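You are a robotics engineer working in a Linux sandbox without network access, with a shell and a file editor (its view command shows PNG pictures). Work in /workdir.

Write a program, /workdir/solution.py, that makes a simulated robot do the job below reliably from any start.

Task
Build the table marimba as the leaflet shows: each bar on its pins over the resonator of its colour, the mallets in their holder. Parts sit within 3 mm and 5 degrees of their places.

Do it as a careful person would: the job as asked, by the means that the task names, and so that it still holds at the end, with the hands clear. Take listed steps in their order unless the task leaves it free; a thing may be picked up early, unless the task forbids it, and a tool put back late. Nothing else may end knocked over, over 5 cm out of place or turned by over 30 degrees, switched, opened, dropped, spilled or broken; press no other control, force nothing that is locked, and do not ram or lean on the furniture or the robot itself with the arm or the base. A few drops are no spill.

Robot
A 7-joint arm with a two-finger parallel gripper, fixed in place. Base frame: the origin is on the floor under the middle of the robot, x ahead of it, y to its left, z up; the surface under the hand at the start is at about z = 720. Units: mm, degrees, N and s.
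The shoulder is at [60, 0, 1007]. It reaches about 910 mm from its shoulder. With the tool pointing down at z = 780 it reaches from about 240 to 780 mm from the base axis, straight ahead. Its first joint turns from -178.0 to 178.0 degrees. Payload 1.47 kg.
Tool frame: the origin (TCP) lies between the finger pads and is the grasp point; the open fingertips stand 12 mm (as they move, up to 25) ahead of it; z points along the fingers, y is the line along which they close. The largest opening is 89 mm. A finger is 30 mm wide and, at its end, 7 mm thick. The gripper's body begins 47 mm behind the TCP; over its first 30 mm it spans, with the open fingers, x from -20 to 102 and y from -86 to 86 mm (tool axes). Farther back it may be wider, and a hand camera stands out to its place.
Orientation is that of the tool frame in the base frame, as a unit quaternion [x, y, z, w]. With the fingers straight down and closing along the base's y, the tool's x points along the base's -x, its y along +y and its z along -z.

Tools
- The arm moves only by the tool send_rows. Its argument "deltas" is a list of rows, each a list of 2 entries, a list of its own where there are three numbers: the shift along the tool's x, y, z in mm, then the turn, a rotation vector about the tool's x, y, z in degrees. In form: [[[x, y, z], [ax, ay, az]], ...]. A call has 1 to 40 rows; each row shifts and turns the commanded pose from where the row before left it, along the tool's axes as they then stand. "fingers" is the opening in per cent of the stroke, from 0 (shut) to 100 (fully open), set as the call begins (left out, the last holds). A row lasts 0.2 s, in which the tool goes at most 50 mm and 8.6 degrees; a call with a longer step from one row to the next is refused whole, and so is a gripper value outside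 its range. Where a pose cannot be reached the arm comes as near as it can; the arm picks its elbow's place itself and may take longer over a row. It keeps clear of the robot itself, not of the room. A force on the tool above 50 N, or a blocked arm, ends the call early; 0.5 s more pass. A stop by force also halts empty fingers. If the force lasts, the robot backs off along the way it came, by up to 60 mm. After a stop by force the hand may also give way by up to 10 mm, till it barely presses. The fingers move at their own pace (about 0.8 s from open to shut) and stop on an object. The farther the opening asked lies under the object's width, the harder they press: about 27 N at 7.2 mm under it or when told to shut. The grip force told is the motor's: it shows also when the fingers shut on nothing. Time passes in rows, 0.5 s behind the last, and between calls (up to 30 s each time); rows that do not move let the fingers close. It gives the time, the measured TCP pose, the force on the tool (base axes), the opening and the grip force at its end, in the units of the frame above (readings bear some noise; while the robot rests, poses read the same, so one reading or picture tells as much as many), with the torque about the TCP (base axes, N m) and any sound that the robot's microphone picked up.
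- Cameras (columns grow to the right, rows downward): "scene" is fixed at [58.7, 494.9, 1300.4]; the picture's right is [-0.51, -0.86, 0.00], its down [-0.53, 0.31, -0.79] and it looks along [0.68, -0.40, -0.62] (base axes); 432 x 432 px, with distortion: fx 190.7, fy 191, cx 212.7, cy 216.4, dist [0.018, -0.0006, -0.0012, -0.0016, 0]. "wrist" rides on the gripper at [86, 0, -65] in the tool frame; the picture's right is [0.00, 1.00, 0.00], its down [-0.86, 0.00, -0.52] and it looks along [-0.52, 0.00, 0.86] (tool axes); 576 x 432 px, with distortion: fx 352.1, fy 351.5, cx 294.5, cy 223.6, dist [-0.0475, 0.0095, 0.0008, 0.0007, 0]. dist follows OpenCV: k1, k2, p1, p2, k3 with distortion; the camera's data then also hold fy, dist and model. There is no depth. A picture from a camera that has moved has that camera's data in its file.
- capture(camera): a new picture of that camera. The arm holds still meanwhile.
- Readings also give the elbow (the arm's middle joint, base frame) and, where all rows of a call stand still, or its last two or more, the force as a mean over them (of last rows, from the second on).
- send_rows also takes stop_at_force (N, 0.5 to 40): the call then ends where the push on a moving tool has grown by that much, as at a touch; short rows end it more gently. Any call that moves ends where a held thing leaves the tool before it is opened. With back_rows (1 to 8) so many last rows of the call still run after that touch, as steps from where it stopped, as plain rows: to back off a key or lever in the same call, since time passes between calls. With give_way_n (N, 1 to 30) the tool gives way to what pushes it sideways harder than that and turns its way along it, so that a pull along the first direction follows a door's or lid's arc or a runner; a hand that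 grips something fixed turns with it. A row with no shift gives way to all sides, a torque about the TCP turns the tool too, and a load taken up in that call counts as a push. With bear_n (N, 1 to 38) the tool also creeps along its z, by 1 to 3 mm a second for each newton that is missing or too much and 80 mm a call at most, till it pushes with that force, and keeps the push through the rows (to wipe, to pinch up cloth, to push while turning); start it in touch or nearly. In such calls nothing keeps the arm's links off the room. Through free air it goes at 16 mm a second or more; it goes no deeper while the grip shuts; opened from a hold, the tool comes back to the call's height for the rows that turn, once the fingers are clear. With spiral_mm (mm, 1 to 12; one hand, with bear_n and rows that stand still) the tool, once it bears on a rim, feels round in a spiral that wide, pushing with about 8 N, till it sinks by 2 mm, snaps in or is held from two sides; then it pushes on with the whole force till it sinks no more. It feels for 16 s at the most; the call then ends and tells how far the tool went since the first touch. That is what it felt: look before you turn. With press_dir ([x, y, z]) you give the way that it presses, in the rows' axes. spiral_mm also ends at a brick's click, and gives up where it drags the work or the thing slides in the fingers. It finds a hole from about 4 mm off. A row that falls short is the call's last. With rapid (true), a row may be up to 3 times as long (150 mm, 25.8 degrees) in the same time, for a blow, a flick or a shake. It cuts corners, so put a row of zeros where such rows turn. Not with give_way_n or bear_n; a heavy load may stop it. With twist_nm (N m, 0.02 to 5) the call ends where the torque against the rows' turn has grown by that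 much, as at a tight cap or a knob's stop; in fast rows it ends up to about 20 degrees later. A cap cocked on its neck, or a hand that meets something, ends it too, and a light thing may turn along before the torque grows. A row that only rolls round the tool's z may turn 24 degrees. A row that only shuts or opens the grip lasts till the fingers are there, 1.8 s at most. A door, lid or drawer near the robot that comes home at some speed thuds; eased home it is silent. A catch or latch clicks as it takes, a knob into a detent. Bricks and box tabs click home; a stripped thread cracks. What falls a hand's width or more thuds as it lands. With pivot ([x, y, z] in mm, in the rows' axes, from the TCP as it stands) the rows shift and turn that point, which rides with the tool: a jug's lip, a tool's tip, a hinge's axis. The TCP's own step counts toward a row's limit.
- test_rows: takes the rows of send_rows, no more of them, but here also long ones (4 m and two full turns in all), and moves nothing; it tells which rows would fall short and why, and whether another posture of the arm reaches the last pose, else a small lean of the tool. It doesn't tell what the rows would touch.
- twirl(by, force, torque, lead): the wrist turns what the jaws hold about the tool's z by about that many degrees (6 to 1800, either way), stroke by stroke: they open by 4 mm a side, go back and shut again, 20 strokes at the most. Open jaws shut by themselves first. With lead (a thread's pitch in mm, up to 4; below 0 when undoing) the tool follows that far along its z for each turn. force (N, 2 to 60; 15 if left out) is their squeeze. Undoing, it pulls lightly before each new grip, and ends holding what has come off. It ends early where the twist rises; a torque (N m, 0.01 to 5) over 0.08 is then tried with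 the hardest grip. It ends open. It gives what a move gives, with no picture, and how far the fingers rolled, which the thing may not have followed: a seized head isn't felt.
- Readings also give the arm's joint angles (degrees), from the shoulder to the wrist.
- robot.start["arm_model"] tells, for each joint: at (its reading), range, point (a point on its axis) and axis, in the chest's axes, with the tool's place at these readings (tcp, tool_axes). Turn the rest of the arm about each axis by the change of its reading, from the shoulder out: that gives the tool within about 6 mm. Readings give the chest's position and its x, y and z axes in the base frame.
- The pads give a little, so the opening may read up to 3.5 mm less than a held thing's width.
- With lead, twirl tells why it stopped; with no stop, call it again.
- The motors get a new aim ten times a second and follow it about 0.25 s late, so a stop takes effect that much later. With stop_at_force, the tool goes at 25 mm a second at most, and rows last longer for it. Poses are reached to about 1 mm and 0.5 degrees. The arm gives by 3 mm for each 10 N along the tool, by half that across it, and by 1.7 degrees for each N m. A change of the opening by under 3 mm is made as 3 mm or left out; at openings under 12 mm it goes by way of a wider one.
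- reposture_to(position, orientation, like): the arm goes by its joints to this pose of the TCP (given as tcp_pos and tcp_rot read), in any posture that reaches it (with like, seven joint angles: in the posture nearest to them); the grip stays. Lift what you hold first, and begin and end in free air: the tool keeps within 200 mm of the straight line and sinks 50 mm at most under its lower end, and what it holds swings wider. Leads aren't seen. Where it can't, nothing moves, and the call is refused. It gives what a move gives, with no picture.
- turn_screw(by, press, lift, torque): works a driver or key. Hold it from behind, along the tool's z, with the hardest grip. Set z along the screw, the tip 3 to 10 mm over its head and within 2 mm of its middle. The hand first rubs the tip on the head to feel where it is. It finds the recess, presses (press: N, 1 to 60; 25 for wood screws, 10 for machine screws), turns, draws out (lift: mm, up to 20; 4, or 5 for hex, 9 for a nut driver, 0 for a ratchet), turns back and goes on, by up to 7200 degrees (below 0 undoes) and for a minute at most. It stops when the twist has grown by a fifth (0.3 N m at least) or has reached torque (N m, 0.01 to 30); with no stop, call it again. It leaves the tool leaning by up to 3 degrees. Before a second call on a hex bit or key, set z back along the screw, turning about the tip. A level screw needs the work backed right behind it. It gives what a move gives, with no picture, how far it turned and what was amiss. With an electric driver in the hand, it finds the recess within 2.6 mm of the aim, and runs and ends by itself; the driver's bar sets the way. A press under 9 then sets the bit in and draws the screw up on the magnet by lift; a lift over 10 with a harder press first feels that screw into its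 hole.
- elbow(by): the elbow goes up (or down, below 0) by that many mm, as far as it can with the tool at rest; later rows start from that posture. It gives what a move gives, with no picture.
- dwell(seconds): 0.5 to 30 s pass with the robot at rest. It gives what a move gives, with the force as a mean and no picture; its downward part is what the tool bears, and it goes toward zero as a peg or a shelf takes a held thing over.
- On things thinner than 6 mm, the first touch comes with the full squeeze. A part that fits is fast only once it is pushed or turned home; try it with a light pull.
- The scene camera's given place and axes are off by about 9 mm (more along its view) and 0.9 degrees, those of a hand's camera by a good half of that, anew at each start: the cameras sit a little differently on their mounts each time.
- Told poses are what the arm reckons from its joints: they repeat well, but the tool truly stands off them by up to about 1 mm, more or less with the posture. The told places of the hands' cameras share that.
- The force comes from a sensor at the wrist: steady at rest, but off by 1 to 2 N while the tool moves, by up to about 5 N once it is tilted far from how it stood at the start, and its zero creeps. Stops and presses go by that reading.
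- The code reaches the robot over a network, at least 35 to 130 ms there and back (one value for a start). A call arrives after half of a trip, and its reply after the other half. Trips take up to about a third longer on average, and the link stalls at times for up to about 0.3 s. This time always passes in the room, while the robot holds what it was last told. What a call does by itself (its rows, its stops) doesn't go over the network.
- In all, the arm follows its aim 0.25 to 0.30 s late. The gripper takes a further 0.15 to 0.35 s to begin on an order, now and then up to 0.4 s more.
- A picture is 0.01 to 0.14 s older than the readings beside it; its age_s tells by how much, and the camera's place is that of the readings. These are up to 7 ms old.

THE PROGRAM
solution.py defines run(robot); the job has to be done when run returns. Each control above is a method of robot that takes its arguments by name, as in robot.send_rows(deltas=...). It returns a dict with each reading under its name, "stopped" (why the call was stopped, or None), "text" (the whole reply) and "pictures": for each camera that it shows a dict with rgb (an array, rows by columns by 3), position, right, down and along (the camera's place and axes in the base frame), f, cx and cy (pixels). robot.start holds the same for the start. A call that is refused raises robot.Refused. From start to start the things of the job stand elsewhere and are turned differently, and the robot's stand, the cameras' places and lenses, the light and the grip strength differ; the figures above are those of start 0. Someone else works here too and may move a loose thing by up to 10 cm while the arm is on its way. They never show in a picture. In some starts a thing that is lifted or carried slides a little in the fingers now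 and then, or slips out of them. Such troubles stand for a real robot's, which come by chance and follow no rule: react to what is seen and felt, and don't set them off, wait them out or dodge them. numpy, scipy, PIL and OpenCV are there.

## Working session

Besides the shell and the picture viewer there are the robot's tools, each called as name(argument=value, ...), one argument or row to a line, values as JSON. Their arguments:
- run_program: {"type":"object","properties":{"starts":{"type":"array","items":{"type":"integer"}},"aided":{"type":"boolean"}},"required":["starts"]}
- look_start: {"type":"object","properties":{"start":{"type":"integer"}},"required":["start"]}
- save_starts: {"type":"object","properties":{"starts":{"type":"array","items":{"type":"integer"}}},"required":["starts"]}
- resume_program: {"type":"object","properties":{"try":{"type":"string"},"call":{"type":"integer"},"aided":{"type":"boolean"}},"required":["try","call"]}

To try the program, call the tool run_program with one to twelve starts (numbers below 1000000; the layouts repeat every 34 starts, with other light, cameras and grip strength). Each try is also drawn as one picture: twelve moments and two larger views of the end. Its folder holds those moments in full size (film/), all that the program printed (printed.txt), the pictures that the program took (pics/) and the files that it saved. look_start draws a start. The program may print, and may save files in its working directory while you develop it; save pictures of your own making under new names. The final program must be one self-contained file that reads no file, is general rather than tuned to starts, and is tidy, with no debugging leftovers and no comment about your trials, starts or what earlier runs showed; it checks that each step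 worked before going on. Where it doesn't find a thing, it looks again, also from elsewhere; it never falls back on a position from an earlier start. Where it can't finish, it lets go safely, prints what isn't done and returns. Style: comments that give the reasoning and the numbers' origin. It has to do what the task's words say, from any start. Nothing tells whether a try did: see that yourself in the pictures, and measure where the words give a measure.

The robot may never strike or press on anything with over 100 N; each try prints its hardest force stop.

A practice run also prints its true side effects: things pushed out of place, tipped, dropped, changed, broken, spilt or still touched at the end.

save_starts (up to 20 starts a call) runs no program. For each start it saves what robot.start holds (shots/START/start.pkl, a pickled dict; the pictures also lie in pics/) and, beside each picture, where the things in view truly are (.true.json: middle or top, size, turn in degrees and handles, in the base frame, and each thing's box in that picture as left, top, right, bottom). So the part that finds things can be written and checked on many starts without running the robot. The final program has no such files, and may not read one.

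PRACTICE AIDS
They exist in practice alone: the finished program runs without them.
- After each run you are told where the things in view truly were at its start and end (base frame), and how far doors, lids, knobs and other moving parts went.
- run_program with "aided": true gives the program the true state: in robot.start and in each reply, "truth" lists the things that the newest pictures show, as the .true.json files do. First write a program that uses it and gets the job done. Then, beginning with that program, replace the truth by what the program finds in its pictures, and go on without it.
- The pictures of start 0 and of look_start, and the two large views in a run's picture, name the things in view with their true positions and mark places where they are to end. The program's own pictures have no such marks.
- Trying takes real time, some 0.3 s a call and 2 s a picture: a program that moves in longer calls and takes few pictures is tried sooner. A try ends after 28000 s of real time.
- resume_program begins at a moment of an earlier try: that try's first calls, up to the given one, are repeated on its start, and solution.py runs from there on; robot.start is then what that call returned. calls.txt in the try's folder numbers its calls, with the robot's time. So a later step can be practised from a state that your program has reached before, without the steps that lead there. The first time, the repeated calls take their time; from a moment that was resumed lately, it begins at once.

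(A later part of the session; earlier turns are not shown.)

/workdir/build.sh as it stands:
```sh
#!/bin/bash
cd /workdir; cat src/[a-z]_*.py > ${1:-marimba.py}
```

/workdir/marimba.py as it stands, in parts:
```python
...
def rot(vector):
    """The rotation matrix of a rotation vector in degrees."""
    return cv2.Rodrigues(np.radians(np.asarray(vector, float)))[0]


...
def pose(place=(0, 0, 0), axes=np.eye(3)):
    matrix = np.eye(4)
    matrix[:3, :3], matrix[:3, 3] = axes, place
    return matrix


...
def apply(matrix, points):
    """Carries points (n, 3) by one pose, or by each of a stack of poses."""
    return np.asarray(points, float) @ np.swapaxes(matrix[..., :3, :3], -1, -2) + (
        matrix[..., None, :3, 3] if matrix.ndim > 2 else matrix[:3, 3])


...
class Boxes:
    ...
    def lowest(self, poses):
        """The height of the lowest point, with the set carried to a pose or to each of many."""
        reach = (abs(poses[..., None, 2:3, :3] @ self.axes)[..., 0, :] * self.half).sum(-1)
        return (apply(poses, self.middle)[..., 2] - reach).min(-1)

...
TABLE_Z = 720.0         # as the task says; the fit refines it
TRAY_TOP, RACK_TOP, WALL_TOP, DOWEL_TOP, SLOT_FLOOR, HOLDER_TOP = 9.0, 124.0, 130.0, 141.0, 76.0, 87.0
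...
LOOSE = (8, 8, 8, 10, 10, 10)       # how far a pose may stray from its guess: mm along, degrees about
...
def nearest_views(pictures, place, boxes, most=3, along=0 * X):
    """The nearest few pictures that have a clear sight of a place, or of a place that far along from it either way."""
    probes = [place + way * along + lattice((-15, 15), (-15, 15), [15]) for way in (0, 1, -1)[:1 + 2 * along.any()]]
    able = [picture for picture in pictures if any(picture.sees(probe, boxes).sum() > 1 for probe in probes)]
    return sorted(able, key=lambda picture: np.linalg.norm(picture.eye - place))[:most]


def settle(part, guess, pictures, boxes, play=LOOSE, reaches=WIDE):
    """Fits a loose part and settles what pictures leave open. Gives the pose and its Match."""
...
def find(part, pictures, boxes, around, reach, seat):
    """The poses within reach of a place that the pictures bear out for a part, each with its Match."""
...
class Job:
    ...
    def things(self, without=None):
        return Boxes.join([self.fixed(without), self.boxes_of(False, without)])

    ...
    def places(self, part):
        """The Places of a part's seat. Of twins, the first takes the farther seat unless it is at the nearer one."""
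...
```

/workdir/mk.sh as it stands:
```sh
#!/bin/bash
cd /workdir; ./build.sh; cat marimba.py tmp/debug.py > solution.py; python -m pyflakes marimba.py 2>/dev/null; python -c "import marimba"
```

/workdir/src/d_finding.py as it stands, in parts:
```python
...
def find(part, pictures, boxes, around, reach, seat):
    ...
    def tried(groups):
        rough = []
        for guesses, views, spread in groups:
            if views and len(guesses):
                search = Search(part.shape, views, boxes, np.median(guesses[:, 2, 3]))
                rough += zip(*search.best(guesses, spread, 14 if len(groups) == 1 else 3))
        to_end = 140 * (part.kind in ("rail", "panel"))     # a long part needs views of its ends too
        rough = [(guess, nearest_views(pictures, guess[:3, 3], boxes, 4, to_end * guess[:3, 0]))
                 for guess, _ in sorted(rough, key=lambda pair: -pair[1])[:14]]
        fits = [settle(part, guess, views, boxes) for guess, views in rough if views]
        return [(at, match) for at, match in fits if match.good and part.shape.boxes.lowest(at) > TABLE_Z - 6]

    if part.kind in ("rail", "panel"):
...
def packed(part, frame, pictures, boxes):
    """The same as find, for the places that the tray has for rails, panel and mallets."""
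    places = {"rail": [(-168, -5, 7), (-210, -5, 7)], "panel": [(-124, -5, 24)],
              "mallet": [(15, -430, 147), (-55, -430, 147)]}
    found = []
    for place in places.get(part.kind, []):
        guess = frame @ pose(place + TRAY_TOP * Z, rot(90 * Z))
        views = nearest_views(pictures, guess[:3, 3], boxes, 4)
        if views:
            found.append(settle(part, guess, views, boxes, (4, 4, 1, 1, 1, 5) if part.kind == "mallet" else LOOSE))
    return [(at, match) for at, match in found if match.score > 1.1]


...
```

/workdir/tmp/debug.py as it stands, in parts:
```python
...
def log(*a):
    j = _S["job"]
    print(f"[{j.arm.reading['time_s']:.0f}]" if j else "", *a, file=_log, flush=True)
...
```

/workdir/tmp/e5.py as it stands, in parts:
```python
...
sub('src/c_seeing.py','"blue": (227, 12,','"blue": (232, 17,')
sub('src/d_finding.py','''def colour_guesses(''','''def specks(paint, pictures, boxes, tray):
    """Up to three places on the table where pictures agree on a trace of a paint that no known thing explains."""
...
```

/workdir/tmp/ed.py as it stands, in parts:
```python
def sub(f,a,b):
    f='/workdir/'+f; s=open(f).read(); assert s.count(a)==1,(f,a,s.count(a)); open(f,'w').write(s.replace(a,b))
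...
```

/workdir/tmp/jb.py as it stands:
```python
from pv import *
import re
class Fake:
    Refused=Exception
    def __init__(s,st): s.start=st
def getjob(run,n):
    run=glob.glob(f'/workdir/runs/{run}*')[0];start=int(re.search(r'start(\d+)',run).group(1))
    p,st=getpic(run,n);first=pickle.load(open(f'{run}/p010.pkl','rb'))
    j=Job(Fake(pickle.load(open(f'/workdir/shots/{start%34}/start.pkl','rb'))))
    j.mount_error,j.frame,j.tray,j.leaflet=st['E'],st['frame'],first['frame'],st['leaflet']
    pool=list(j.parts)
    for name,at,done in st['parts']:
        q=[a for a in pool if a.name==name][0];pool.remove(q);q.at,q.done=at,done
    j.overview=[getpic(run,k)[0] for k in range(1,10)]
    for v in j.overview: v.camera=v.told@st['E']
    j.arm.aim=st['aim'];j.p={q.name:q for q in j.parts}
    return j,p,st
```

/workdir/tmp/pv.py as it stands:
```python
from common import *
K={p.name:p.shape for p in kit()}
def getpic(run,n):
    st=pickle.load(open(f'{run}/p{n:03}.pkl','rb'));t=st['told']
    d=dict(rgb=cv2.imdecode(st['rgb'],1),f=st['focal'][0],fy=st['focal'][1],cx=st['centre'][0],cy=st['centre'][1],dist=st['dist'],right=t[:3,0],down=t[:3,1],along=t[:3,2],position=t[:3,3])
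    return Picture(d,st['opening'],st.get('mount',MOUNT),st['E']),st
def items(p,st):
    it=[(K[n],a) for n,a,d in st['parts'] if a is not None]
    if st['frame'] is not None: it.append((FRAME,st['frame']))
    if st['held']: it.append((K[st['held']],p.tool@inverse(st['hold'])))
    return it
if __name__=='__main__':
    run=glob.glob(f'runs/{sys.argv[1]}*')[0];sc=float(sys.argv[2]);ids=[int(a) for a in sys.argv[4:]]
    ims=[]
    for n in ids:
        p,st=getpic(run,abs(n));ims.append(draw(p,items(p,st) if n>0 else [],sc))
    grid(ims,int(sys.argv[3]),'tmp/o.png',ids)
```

```bash
cd /workdir; export OMP_NUM_THREADS=1 OPENBLAS_NUM_THREADS=1; head -16 runs/049_start154/log.txt | cut -c1-130; grep -n "pic" runs/049_start154/log.txt | grep "\[7[12][0-9]\]" | cut -c1-30; cd tmp; cat > t1.py <<'E'
from jb import *
run='/workdir/runs/049_start154'
j,p,st=getjob('049_start154',10)
ms=[q for q in j.parts if q.kind=='mallet']
for q in ms: print(q.at.round(2)); q.at=None
part=ms[0]
frame=j.tray
for place in [(15, -430, 147), (-55, -430, 147)]:
    guess = frame @ pose(place + TRAY_TOP * Z, rot(90 * Z))
    views = nearest_views(j.overview, guess[:3, 3], j.things(), 4)
    at,m=settle(part, guess, views, j.things(), (4, 4, 1, 1, 1, 5))
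    print(len(views),[j.overview.index(v)+1 for v in views],at[:3,3],m.score,m.edges,m.paint,m.count)
for at,m in find(part,j.overview,j.things(),apply(j.tray,(-100,0,0)),750,j.places(part).goals[0]): print(at[:3,3].round(),at[:3,2].round(2),m.score,m.edges,m.paint,m.count)
E
python t1.py; cd ..; python tmp/mv.py 1 2 049_start154:-3 049_start154:-8 049_start154:-9 049_start154:-2; grep -n -A45 "^class Match" src/c_seeing.py
```

```text
[4]   pic 1 lag [ 0.    0.    0.   -0.03  0.11  0.01] q [  0. -34.   0. 126.   0.  56.  -0.]
[7]   pic 2 lag [-0.14  0.22 -0.24 -0.04 -0.07 -0.14] q [ 37. -22.   2. 133. -27.  43.  56.]
[10]   pic 3 lag [ 0.24 -0.03 -0.03  0.08  0.18 -0.14] q [ 30.   5.  -3. 106.  17.  55. -51.]
[11]   pic 4 lag [-0.41 -0.16  0.11 -0.1  -0.04 -0.17] q [ 19.  -3. -11. 111.  -4.  65. -80.]
[14]   swing 2 True None [ -25.   -0.    0.  108.   24.   78. -169.] [   3.   -0.  -28.  108.   24.   78. -168.]
[14]   pic 5 lag [-0.09  0.18 -0.19  0.12  0.07 -0.22] q [   3.   -0.  -28.  108.   24.   78. -168.]
[18]   pic 6 lag [-0.52  0.17 -0.23 -0.13  0.11  0.01] q [-17. -42.   0. 150.  10.  48. -22.]
[20]   pic 7 lag [-0.11  0.34 -0.19 -0.04 -0.05 -0.13] q [-26.   8.  -0.  99.   5.  68.  62.]
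[22]   pic 8 lag [-0.7  -0.21  0.23  0.35 -0.1  -0.04] q [-39.  21.  -0.  83. -11.  59.  35.]
[24]   pic 9 lag [-0.24  0.03 -0.6   0.01  0.04 -0.11] q [-55.   1.   1. 109.  33.  52. -71.]
[24] frame [575.24 -82.75 720.62] [ 0.   -0.    0.24] E [-4.94 -0.69 -5.58  0.18  0.55 -0.19] leaflet [744.57 -81.01 725.47]
[24]   located; missing ['mallet']
[24] RED RESONATOR [589. 212. 835.] cost 2.0 w32/46 tilt 0/0 drop 0 final True hold [ 0.    0.   15.92]
[60]   pic 10 lag [-0.61  0.07  0.07  0.15 -0.    0.04] q [20. 21.  2. 97. -1. 62. 23.]
[60]   located; missing ['mallet']
[60]   approach: moved [-0.01  0.05 -0.    0.    0.    0.97]
257:[712]   pic 94 lag [ 1.35 
260:[719]   pic 95 lag [-0.16 
262:[727]   pic 96 lag [-0.11 
[[   1.      0.     -0.02  519.53]
 [  -0.      1.      0.02 -510.81]
 [   0.02   -0.02    1.    876.84]
 [   0.      0.      0.      1.  ]]
191:class Match:
192-    """How well pictures bear out a shape at a pose: shares of its edges and paints that are found."""
193-
194-    def __init__(self, shape, at, pictures, boxes, within=1.0):
195-        hiding = Boxes.join([boxes, shape.boxes.at(at)])
196-        hits, edges, agreement, names = [], [], [], []
197-        points = apply(at, shape.spots[:, :3])
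198-        for picture in pictures:
199-            index, pixels, normals = picture.edge_points(shape.edges, at, hiding)
200-            hits.append(np.nan_to_num(abs(picture.find_edges(pixels, normals, 2)), nan=9) < within)
201-            edges.append(shape.edges[index])
202-            showing = spots_showing(shape.spots, apply(inverse(at), picture.eye))
203-            index = np.nonzero(showing & picture.sees(points, hiding))[0]
204-            column, row = np.rint(picture.project(points[index])[0]).astype(int).T
205-            names.append(shape.spots[index, 6].astype(int))
206-            agreement.append(picture.paints[names[-1], row, column].astype(float))
207-        hits, edges, agreement, names = (np.concatenate(part) for part in (hits, edges, agreement, names))
208-        self.count = len(hits)
209-        self.edges = hits.sum() / (len(hits) + 4)
210-        # A part that is long in x fits nearly as well when slid along itself; only the edges across its ends tell.
211-        across_ends = (abs(edges[:, 0]) > shape.corners[-1, 0] - 18) & (abs(edges[:, 3]) < 0.9)
212-        self.ends = hits[across_ends].sum() / (across_ends.sum() + 3)
213-        # The shape's first paint is the one that tells it from others; out of sight, it counts as doubtful.
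214-        shares = [agreement[names == name].mean() for name in set(names) if (names == name).sum() > 2]
215-        self.paint = min(shares + [1.0 if (names == shape.spots[0, 6]).sum() > 2 else 0.2])
216-        self.score = self.edges + 0.4 * self.paint
217-        # A thing that is there shows over two thirds of its edges; by chance, up to about half are found.
218-        self.good = self.score > 0.92 and self.paint > 0.15
219-        # Shade and glare can spoil any colour. To confirm a part that is known to be there, its edges will do;
220-        # the more of them are in sight, the less can be chance.
221-        self.confirms = self.good or (self.edges - 0.7) * self.count > 7.5
222-
223-
224-class Search:
225-    """A quick and forgiving Match for many poses at once, all of them about the given height."""
226-
227-    def __init__(self, shape, pictures, boxes, height):
228-        self.shape, self.pictures, self.boxes = shape, pictures, boxes
229-        samples = 200 if shape.edges[:, 12].all() else 80       # of a round thing's edges few show at a time
230-        self.edges = shape.edges[np.random.default_rng(0).permutation(len(shape.edges))[:samples]]
231-        self.clear = [picture.clear_down_to(height + 35, boxes) for picture in pictures]
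232-
233-    def scores(self, poses):
234-        if len(poses) > 1000:
235-            return np.concatenate([self.scores(poses[k:k + 1000]) for k in range(0, len(poses), 1000)])
236-        edges, spots, sums = self.edges, self.shape.spots, np.zeros((4, len(poses)))Traceback (most recent call last):
  File "/workdir/tmp/t1.py", line 5, in <module>
    for q in ms: print(q.at.round(2)); q.at=None
                       ^^^^^^^^^^
AttributeError: 'NoneType' object has no attribute 'round'
```

View /workdir/tmp/o.png

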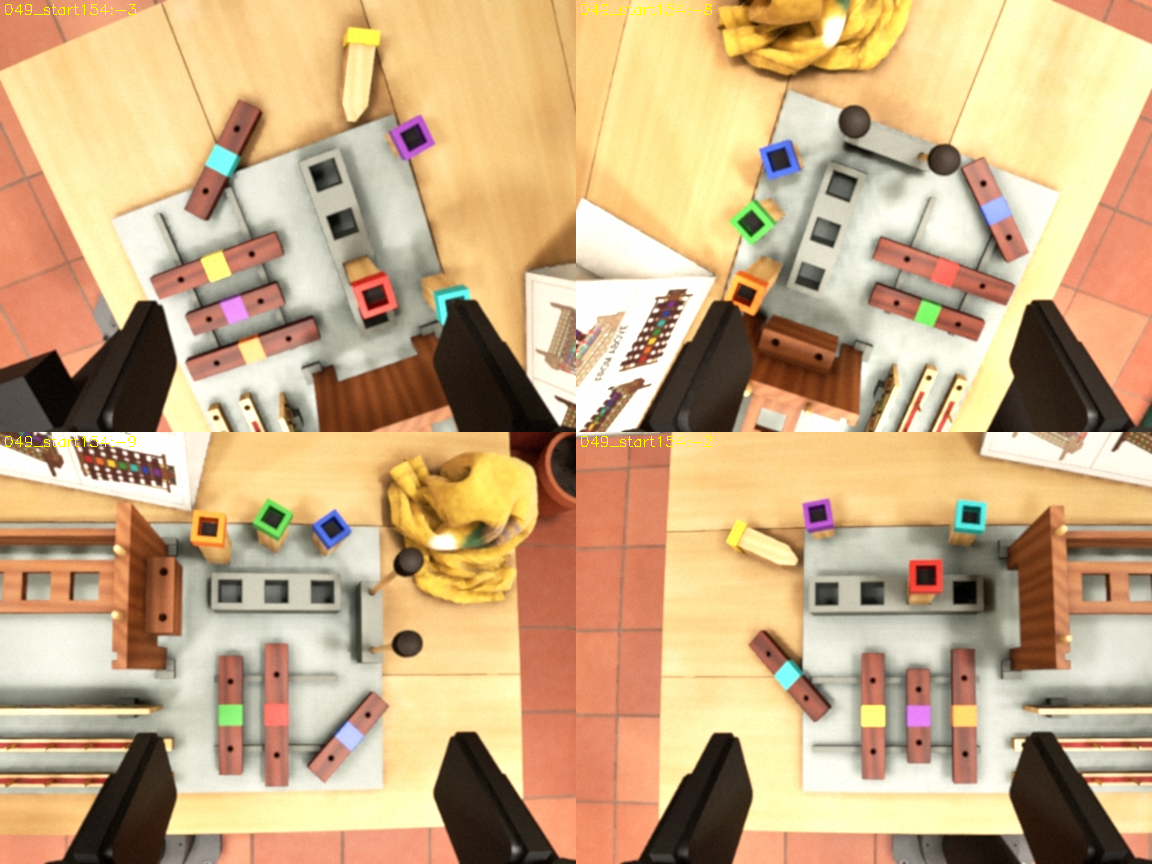

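```bash
cd /workdir/tmp; export OMP_NUM_THREADS=1 OPENBLAS_NUM_THREADS=1; sed -i 's/for q in ms: print(q.at.round(2)); q.at=None/for q in ms: q.at=None/' t1.py; python t1.py; grep -n -B3 -A32 "^def paint_maps\|^PAINTS" ../src/c_seeing.py ../src/b_shapes.py | cut -d- -f3- | cut -c1-130 | head -70; grep -n -A16 "def mallet_shape" ../src/b_shapes.py
```

```text
2 [8, 9] [ 591.59 -513.53  877.17] 1.1698141766020864 0.819672131147541 0.8753551136363636 57
2 [8, 9] [ 519.52 -510.91  876.75] 1.1586807041952054 0.7945205479452054 0.910400390625 69
[ 454. -218.  741.] [ 0.02 -1.    0.06] 1.018181818181818 0.6181818181818182 1.0 106
# The kit's sizes are measured, by edge fits to pictures from many sides; they hold to about 0.2 mm.

COLOURS = ["red", "orange", "yellow", "green", "teal", "blue", "purple"]    # the leaflet's order, left to right
../src/b_shapes.py:5:PAINTS = COLOURS + ["rosewood", "mahogany", "pale", "felt", "black", "grey", "paper"]


class Shape:
    """A solid as the camera sees it (edges, painted spots) and as the hand meets it (boxes)."""

    def __init__(self, step):
        self.step = step        # spacing of the sample points on edges
        self.edges = []         # rows: point, tangent, the two faces' normals, 1 if only an outline, least facing
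        self.spots = []         # rows: point, normal, index of the paint
        self.boxes = []
        self.droop = 0.0        # the slope of its z axis when it lies on its side, propped up by its thick end

    def line(self, start, end, one=Z, other=Z, outline=False, least=0.1):
        start, end = np.array(start, float), np.array(end, float)
        count = max(1, round(np.linalg.norm(end - start) / self.step))
        for share in (np.arange(count) + 1) / (count + 1):
            self.edges.append(np.r_[start + share * (end - start), unit(end - start), one, other, outline, least])

    def loop(self, corners, normal=Z, least=0.1):
        for start, end in zip(corners, np.roll(corners, -1, 0)):
            self.line(start, end, normal, normal, least=least)

    def loft(self, rings, ends=(True, True), smooth=False):
        """The edges of a solid through rings of corners, given from the top down and anticlockwise."""
        rings = np.array(rings, float)
        ahead = np.roll(rings, -1, 1)
        sides = unit(np.cross(rings[1:] + ahead[1:] - rings[:-1] - ahead[:-1], (ahead - rings)[:-1]))
        faces = [np.tile(Z, (rings.shape[1], 1)), *sides, np.tile(-Z, (rings.shape[1], 1))]
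        for level, corner in np.ndindex(rings.shape[:2]):
            last = level == len(rings) - 1
            if (level or ends[0]) and (not last or ends[1]):
                self.line(rings[level, corner], ahead[level, corner],
203:def mallet_shape():
204-    """A pointed 7 mm stick under a barrel-shaped head; the origin is the head's middle."""
205-    shape = Shape(9)
206-    shape.loft([circle(radius, z, corners=16) for radius, z in
207-                ((5.2, 11.5), (9.5, 10), (11.9, 6.2), (11.9, -6.5), (9.5, -10))], smooth=True)
208-    shape.loft([circle(radius, z, corners=16) for radius, z in ((3.5, -12), (3.5, -144.5), (1.5, -147))],
209-               (False, True), smooth=True)
210-    shape.boxes = [(-8, 8, -8, 8, -10, 10), (-11, 11, -4.5, 4.5, -6.5, 6.5), (-4.5, 4.5, -11, 11, -6.5, 6.5),
211-                   (-2.4, 2.4, -2.4, 2.4, -147, -12)]
212-    shape.paint("black", (-5, 5), (-5, 5), [12])
213-    shape.paint_round("black", 11.5, [0], (-4, 4))
214-    shape.paint_round("pale", 3.5, [0], np.linspace(-30, -110, 4))
215-    shape.length, shape.ends, shape.droop = 159, np.zeros((1, 3)), 8.4 / 138
216-    return shape.done()
217-
218-
219-def leaflet_shape():
```

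```bash
cd /workdir/tmp; export OMP_NUM_THREADS=1 OPENBLAS_NUM_THREADS=1; cat > t1.py <<'E'
from jb import *
import os
for run in sorted(glob.glob('/workdir/runs/04[479]_*')):
    name=os.path.basename(run)
    j,p,st=getjob(name,10)
    for q in j.parts: q.at=None
    out=[]
    for kind,places in {"rail": [(-168, -5, 7), (-210, -5, 7)], "panel": [(-124, -5, 24)],"mallet": [(15, -430, 147), (-55, -430, 147)]}.items():
      part=j.p[kind]
      for place in places:
        guess = j.tray @ pose(place + TRAY_TOP * Z, rot(90 * Z))
        views = nearest_views(j.overview, guess[:3, 3], j.things(), 4)
        at,m=settle(part, guess, views, j.things(), (4, 4, 1, 1, 1, 5) if kind=='mallet' else LOOSE)
        out.append(f'{m.edges:.2f}/{m.paint:.2f}={m.score:.2f}')
    # negatives: the last pictures
    n=len(glob.glob(run+'/p*.pkl'));neg=[]
    pics=[getpic(run,k)[0] for k in range(n-3,n+1)]
    for place in places:
        guess = j.tray @ pose(place + TRAY_TOP * Z, rot(90 * Z))
        views = nearest_views(pics, guess[:3, 3], j.things(), 4)
        if views: neg.append(round(settle(part, guess, views, j.things(), (4, 4, 1, 1, 1, 5))[1].score,2))
    print(name[4:],*out,neg,[l.split('missing')[1].strip() for l in open(run+'/log.txt') if 'missing' in l][0])
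E
python t1.py | sed 's/np.float64//g'
```

```text
start125 0.93/0.73=1.22 0.92/0.79=1.23 0.98/0.98=1.37 0.89/1.00=1.29 0.86/0.84=1.20 [(0.38)] []
start126 0.80/0.70=1.08 0.79/0.67=1.06 0.92/1.00=1.32 0.82/1.00=1.22 0.89/1.00=1.29 [] []
start127 0.94/0.85=1.28 0.94/0.95=1.32 0.98/0.90=1.34 0.83/0.91=1.20 0.83/1.00=1.23 [(0.34)] []
start128 0.89/0.80=1.22 0.88/0.76=1.18 0.97/1.00=1.37 0.89/0.99=1.28 0.93/1.00=1.33 [(0.22)] []
start129 0.83/0.96=1.21 0.87/0.97=1.26 0.97/1.00=1.37 0.90/0.92=1.27 0.88/0.99=1.28 [(1.3), (1.3)] []
start130 0.89/0.91=1.26 0.89/0.96=1.27 0.97/0.99=1.37 0.80/0.97=1.19 0.84/1.00=1.24 [(0.2)] []
start131 0.90/0.96=1.28 0.89/0.77=1.20 0.98/1.00=1.38 0.90/0.94=1.28 0.83/0.96=1.21 [] []
start132 0.89/0.74=1.19 0.90/0.65=1.16 0.97/1.00=1.37 0.92/1.00=1.32 0.82/1.00=1.22 [(0.3)] []
start133 0.95/0.65=1.21 0.93/0.71=1.21 0.98/0.97=1.37 0.92/1.00=1.32 0.93/0.73=1.22 [(0.12)] []
start134 0.94/0.73=1.24 0.91/0.77=1.22 0.98/1.00=1.38 0.94/0.96=1.32 0.89/1.00=1.29 [(0.15)] []
start135 0.92/0.72=1.20 0.90/0.70=1.18 0.97/0.99=1.36 0.89/1.00=1.29 0.89/0.87=1.24 [(0.38)] []
start142 0.92/0.77=1.23 0.94/0.79=1.25 0.97/1.00=1.37 0.88/0.93=1.25 0.93/1.00=1.33 [] []
start136 0.88/0.69=1.15 0.87/0.52=1.07 0.97/0.98=1.37 0.84/0.97=1.23 0.85/1.00=1.25 [] []
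start137 0.82/0.70=1.10 0.85/0.57=1.08 0.96/1.00=1.36 0.75/0.93=1.12 0.72/0.96=1.11 [(0.36)] ['mallet']
start138 0.93/0.80=1.25 0.91/0.88=1.26 0.97/1.00=1.37 0.92/0.90=1.27 0.79/1.00=1.19 [(0.15)] []
start139 0.95/0.47=1.14 0.96/0.43=1.13 0.97/0.98=1.37 0.90/1.00=1.30 0.91/1.00=1.31 [(0.22)] []
start140 0.93/0.81=1.26 0.94/0.85=1.28 0.98/1.00=1.38 0.92/1.00=1.32 0.92/0.98=1.31 [(0.28)] []
start141 0.15/0.00=0.15 0.91/0.99=1.30 0.98/0.95=1.36 0.93/0.87=1.28 0.92/1.00=1.32 [(0.25)] []
start143 0.93/0.95=1.31 0.92/0.97=1.30 0.97/0.96=1.36 0.89/0.97=1.27 0.83/1.00=1.23 [(0.36)] []
start144 0.95/0.86=1.29 0.94/0.89=1.29 0.98/1.00=1.38 0.91/0.96=1.29 0.90/0.96=1.29 [(0.18)] []
start145 0.95/0.83=1.28 0.93/0.79=1.25 0.98/0.99=1.38 0.88/1.00=1.28 0.89/1.00=1.29 [(0.16)] []
start146 0.89/0.76=1.20 0.89/0.69=1.17 0.98/1.00=1.38 0.90/0.85=1.24 0.88/1.00=1.28 [(0.36)] []
start147 0.93/0.68=1.20 0.92/0.72=1.20 0.98/0.98=1.37 0.83/0.99=1.23 0.92/1.00=1.32 [] []
start150 0.89/0.67=1.16 0.87/0.66=1.13 0.97/0.99=1.37 0.87/0.96=1.26 0.87/1.00=1.27 [(0.53)] []
start148 0.93/0.62=1.18 0.95/0.56=1.18 0.98/1.00=1.38 0.89/1.00=1.29 0.86/1.00=1.25 [] []
start149 0.91/0.97=1.30 0.90/0.98=1.30 0.98/1.00=1.38 0.90/1.00=1.30 0.95/1.00=1.35 [] []
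start151 0.93/0.59=1.17 0.92/0.46=1.11 0.98/0.99=1.37 0.82/0.98=1.21 0.91/1.00=1.31 [(0.19)] []
start152 0.96/0.61=1.20 0.94/0.68=1.22 0.99/0.98=1.38 0.79/0.99=1.19 0.90/0.93=1.27 [(0.26)] []
start153 0.89/0.99=1.29 0.28/0.00=0.28 0.98/1.00=1.38 0.90/0.99=1.30 0.82/1.00=1.22 [(0.32)] []
start154 0.78/0.90=1.14 0.77/0.94=1.15 0.86/0.90=1.22 0.82/0.88=1.17 0.79/0.91=1.16 [] ['mallet']
start155 0.82/0.78=1.13 0.83/0.77=1.14 0.94/0.99=1.34 0.87/1.00=1.27 0.89/0.95=1.27 [(0.37)] []
start156 0.86/0.66=1.13 0.85/0.67=1.12 0.96/0.97=1.35 0.80/0.98=1.19 0.79/0.97=1.17 [] []
start157 0.89/0.95=1.27 0.88/0.96=1.26 0.98/1.00=1.38 0.92/0.87=1.27 0.90/1.00=1.30 [(0.24)] []
start158 0.95/0.78=1.26 0.94/0.69=1.22 0.98/1.00=1.38 0.89/1.00=1.29 0.79/1.00=1.19 [(0.21)] []
start159 0.83/0.84=1.16 0.83/0.89=1.19 0.88/1.00=1.28 0.82/0.90=1.18 0.92/1.00=1.32 [(0.38)] []
start160 0.94/0.73=1.24 0.92/0.80=1.24 0.99/1.00=1.39 0.92/0.99=1.32 0.92/0.98=1.31 [(0.22)] []
```

```bash
cd /workdir/tmp; export OMP_NUM_THREADS=1 OPENBLAS_NUM_THREADS=1; cat > e1.py <<'E'
from ed import *
sub('src/d_finding.py','''        return [(at, match) for at, match in fits if match.good and part.shape.boxes.lowest(at) > TABLE_Z - 6]
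''','''        # What is under the table's top, or beyond the arm's reach, is something else in the room.
        return [(at, match) for at, match in fits
                if match.good and part.shape.boxes.lowest(at) > TABLE_Z - 6 and np.linalg.norm(at[:2, 3]) < 970]
''')
sub('src/d_finding.py','''    return [(at, match) for at, match in found if match.score > 1.1]
''','''    # A long part that has been slid along itself still matches well, so it has to do better than that.
    return [(at, match) for at, match in found if match.good and (part.kind == "mallet" or match.score > 1.1)]
''')
E
python e1.py; cd ..; ./mk.sh; grep -n "pic" runs/049_start148/log.txt | grep "\[479\]" | cut -c1-30;  grep -n "pic" runs/049_start160/log.txt | grep "\[536\]" | cut -c1-30; grep -n "pic" runs/049_start155/log.txt | grep "\[220\]" | cut -c1-30; grep -n "pic" runs/049_start152/log.txt | grep "\[1137\]" | cut -c1-30; grep -n "pic" runs/049_start159/log.txt | grep "\[197\]" | cut -c1-30; grep "FELT" runs/049_start148/log.txt runs/049_start160/log.txt | cut -c190-; for s in 148:YELLOW 160:TEAL 152:TEAL; do grep -A3 "${s#*:} BAR" runs/049_start${s%:*}/log.txt | grep "BAR\|took"| cut -c1-120; done; grep -A3 "PURPLE RES" runs/049_start155/log.txt | grep "RES\|took"| cut -c1-120
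```

```text
156:[479]   pic 60 lag [ 0.12 
181:[536]   pic 69 lag [ 0.57 
61:[220]   pic 25 lag [-0.16  
381:[1137]   pic 175 lag [-0.1
56:[197]   pic 23 lag [-0.01 -
35.7]] stopped in row 9: the force on the tool changed by as much as was asked; the commanded pose now lies on the row's line, as far along as the tool got
0, 34.52]] stopped in row 9: the force on the tool changed by as much as was asked; the commanded pose now lies on the row's line, as far along as the tool got
[474] YELLOW BAR [457. 437. 726.] cost 2.9 w28/42 tilt 0/0 drop 0 final True hold [18.    0.   24.14]
[532] YELLOW BAR [508. 475. 726.] cost 2.6 w28/42 tilt 0/0 drop 0 final True hold [ 0.    0.   24.14]
[547]   took: width 28.0 24.7 F [0.4, 0.1, -0.6]
[528] TEAL BAR [434. 445. 726.] cost 2.7 w28/42 tilt 0/0 drop 0 final True hold [ 0.    0.   24.14]
[617] TEAL BAR [469. 506. 726.] cost 2.6 w28/42 tilt 0/0 drop 0 final True hold [ 0.    0.   24.14]
[632]   took: width 27.9 28.4 F [0.9, -0.5, -1.4]
[1130] TEAL BAR [263. 411. 739.] cost 2.7 w28/42 tilt 10/0 drop 0 final True hold [ 0.    0.   24.14]
[1219] TEAL BAR [280. 482. 727.] cost 2.8 w28/42 tilt 0/0 drop 0 final True hold [ 0.    0.   24.14]
[1232]   took: width 28.0 23.7 F [1.6, 0.0, -0.4]
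[212] PURPLE RESONATOR [598. 375. 785.] cost 1.5 w32/46 tilt 0/0 drop 0 final True hold [ 0.    0.   15.92]
[305] PURPLE RESONATOR [598. 331. 745.] cost 2.8 w32/39 tilt 6/6 drop 0 final False hold [-18.92   0.     1.  ]
[319]   took: width 32.0 20.9 F [0.4, 0.6, -0.9]
[336] PURPLE RESONATOR [386. 444. 736.] cost 6.3 w32/46 tilt 34/50 drop 0 final True hold [-14.59   0.    15.38]
[354]   took: width 32.0 20.8 F [0.5, 0.5, -0.3]
```

```bash
cd /workdir; ./build.sh marimba.py; python tmp/lint.py; ./mk.sh; rm -rf tmp/src_050; cp -r src tmp/src_050
```

```text
unused run
{'itertools', 'Rotation', 'cv2', 'np', 'collections'}
```

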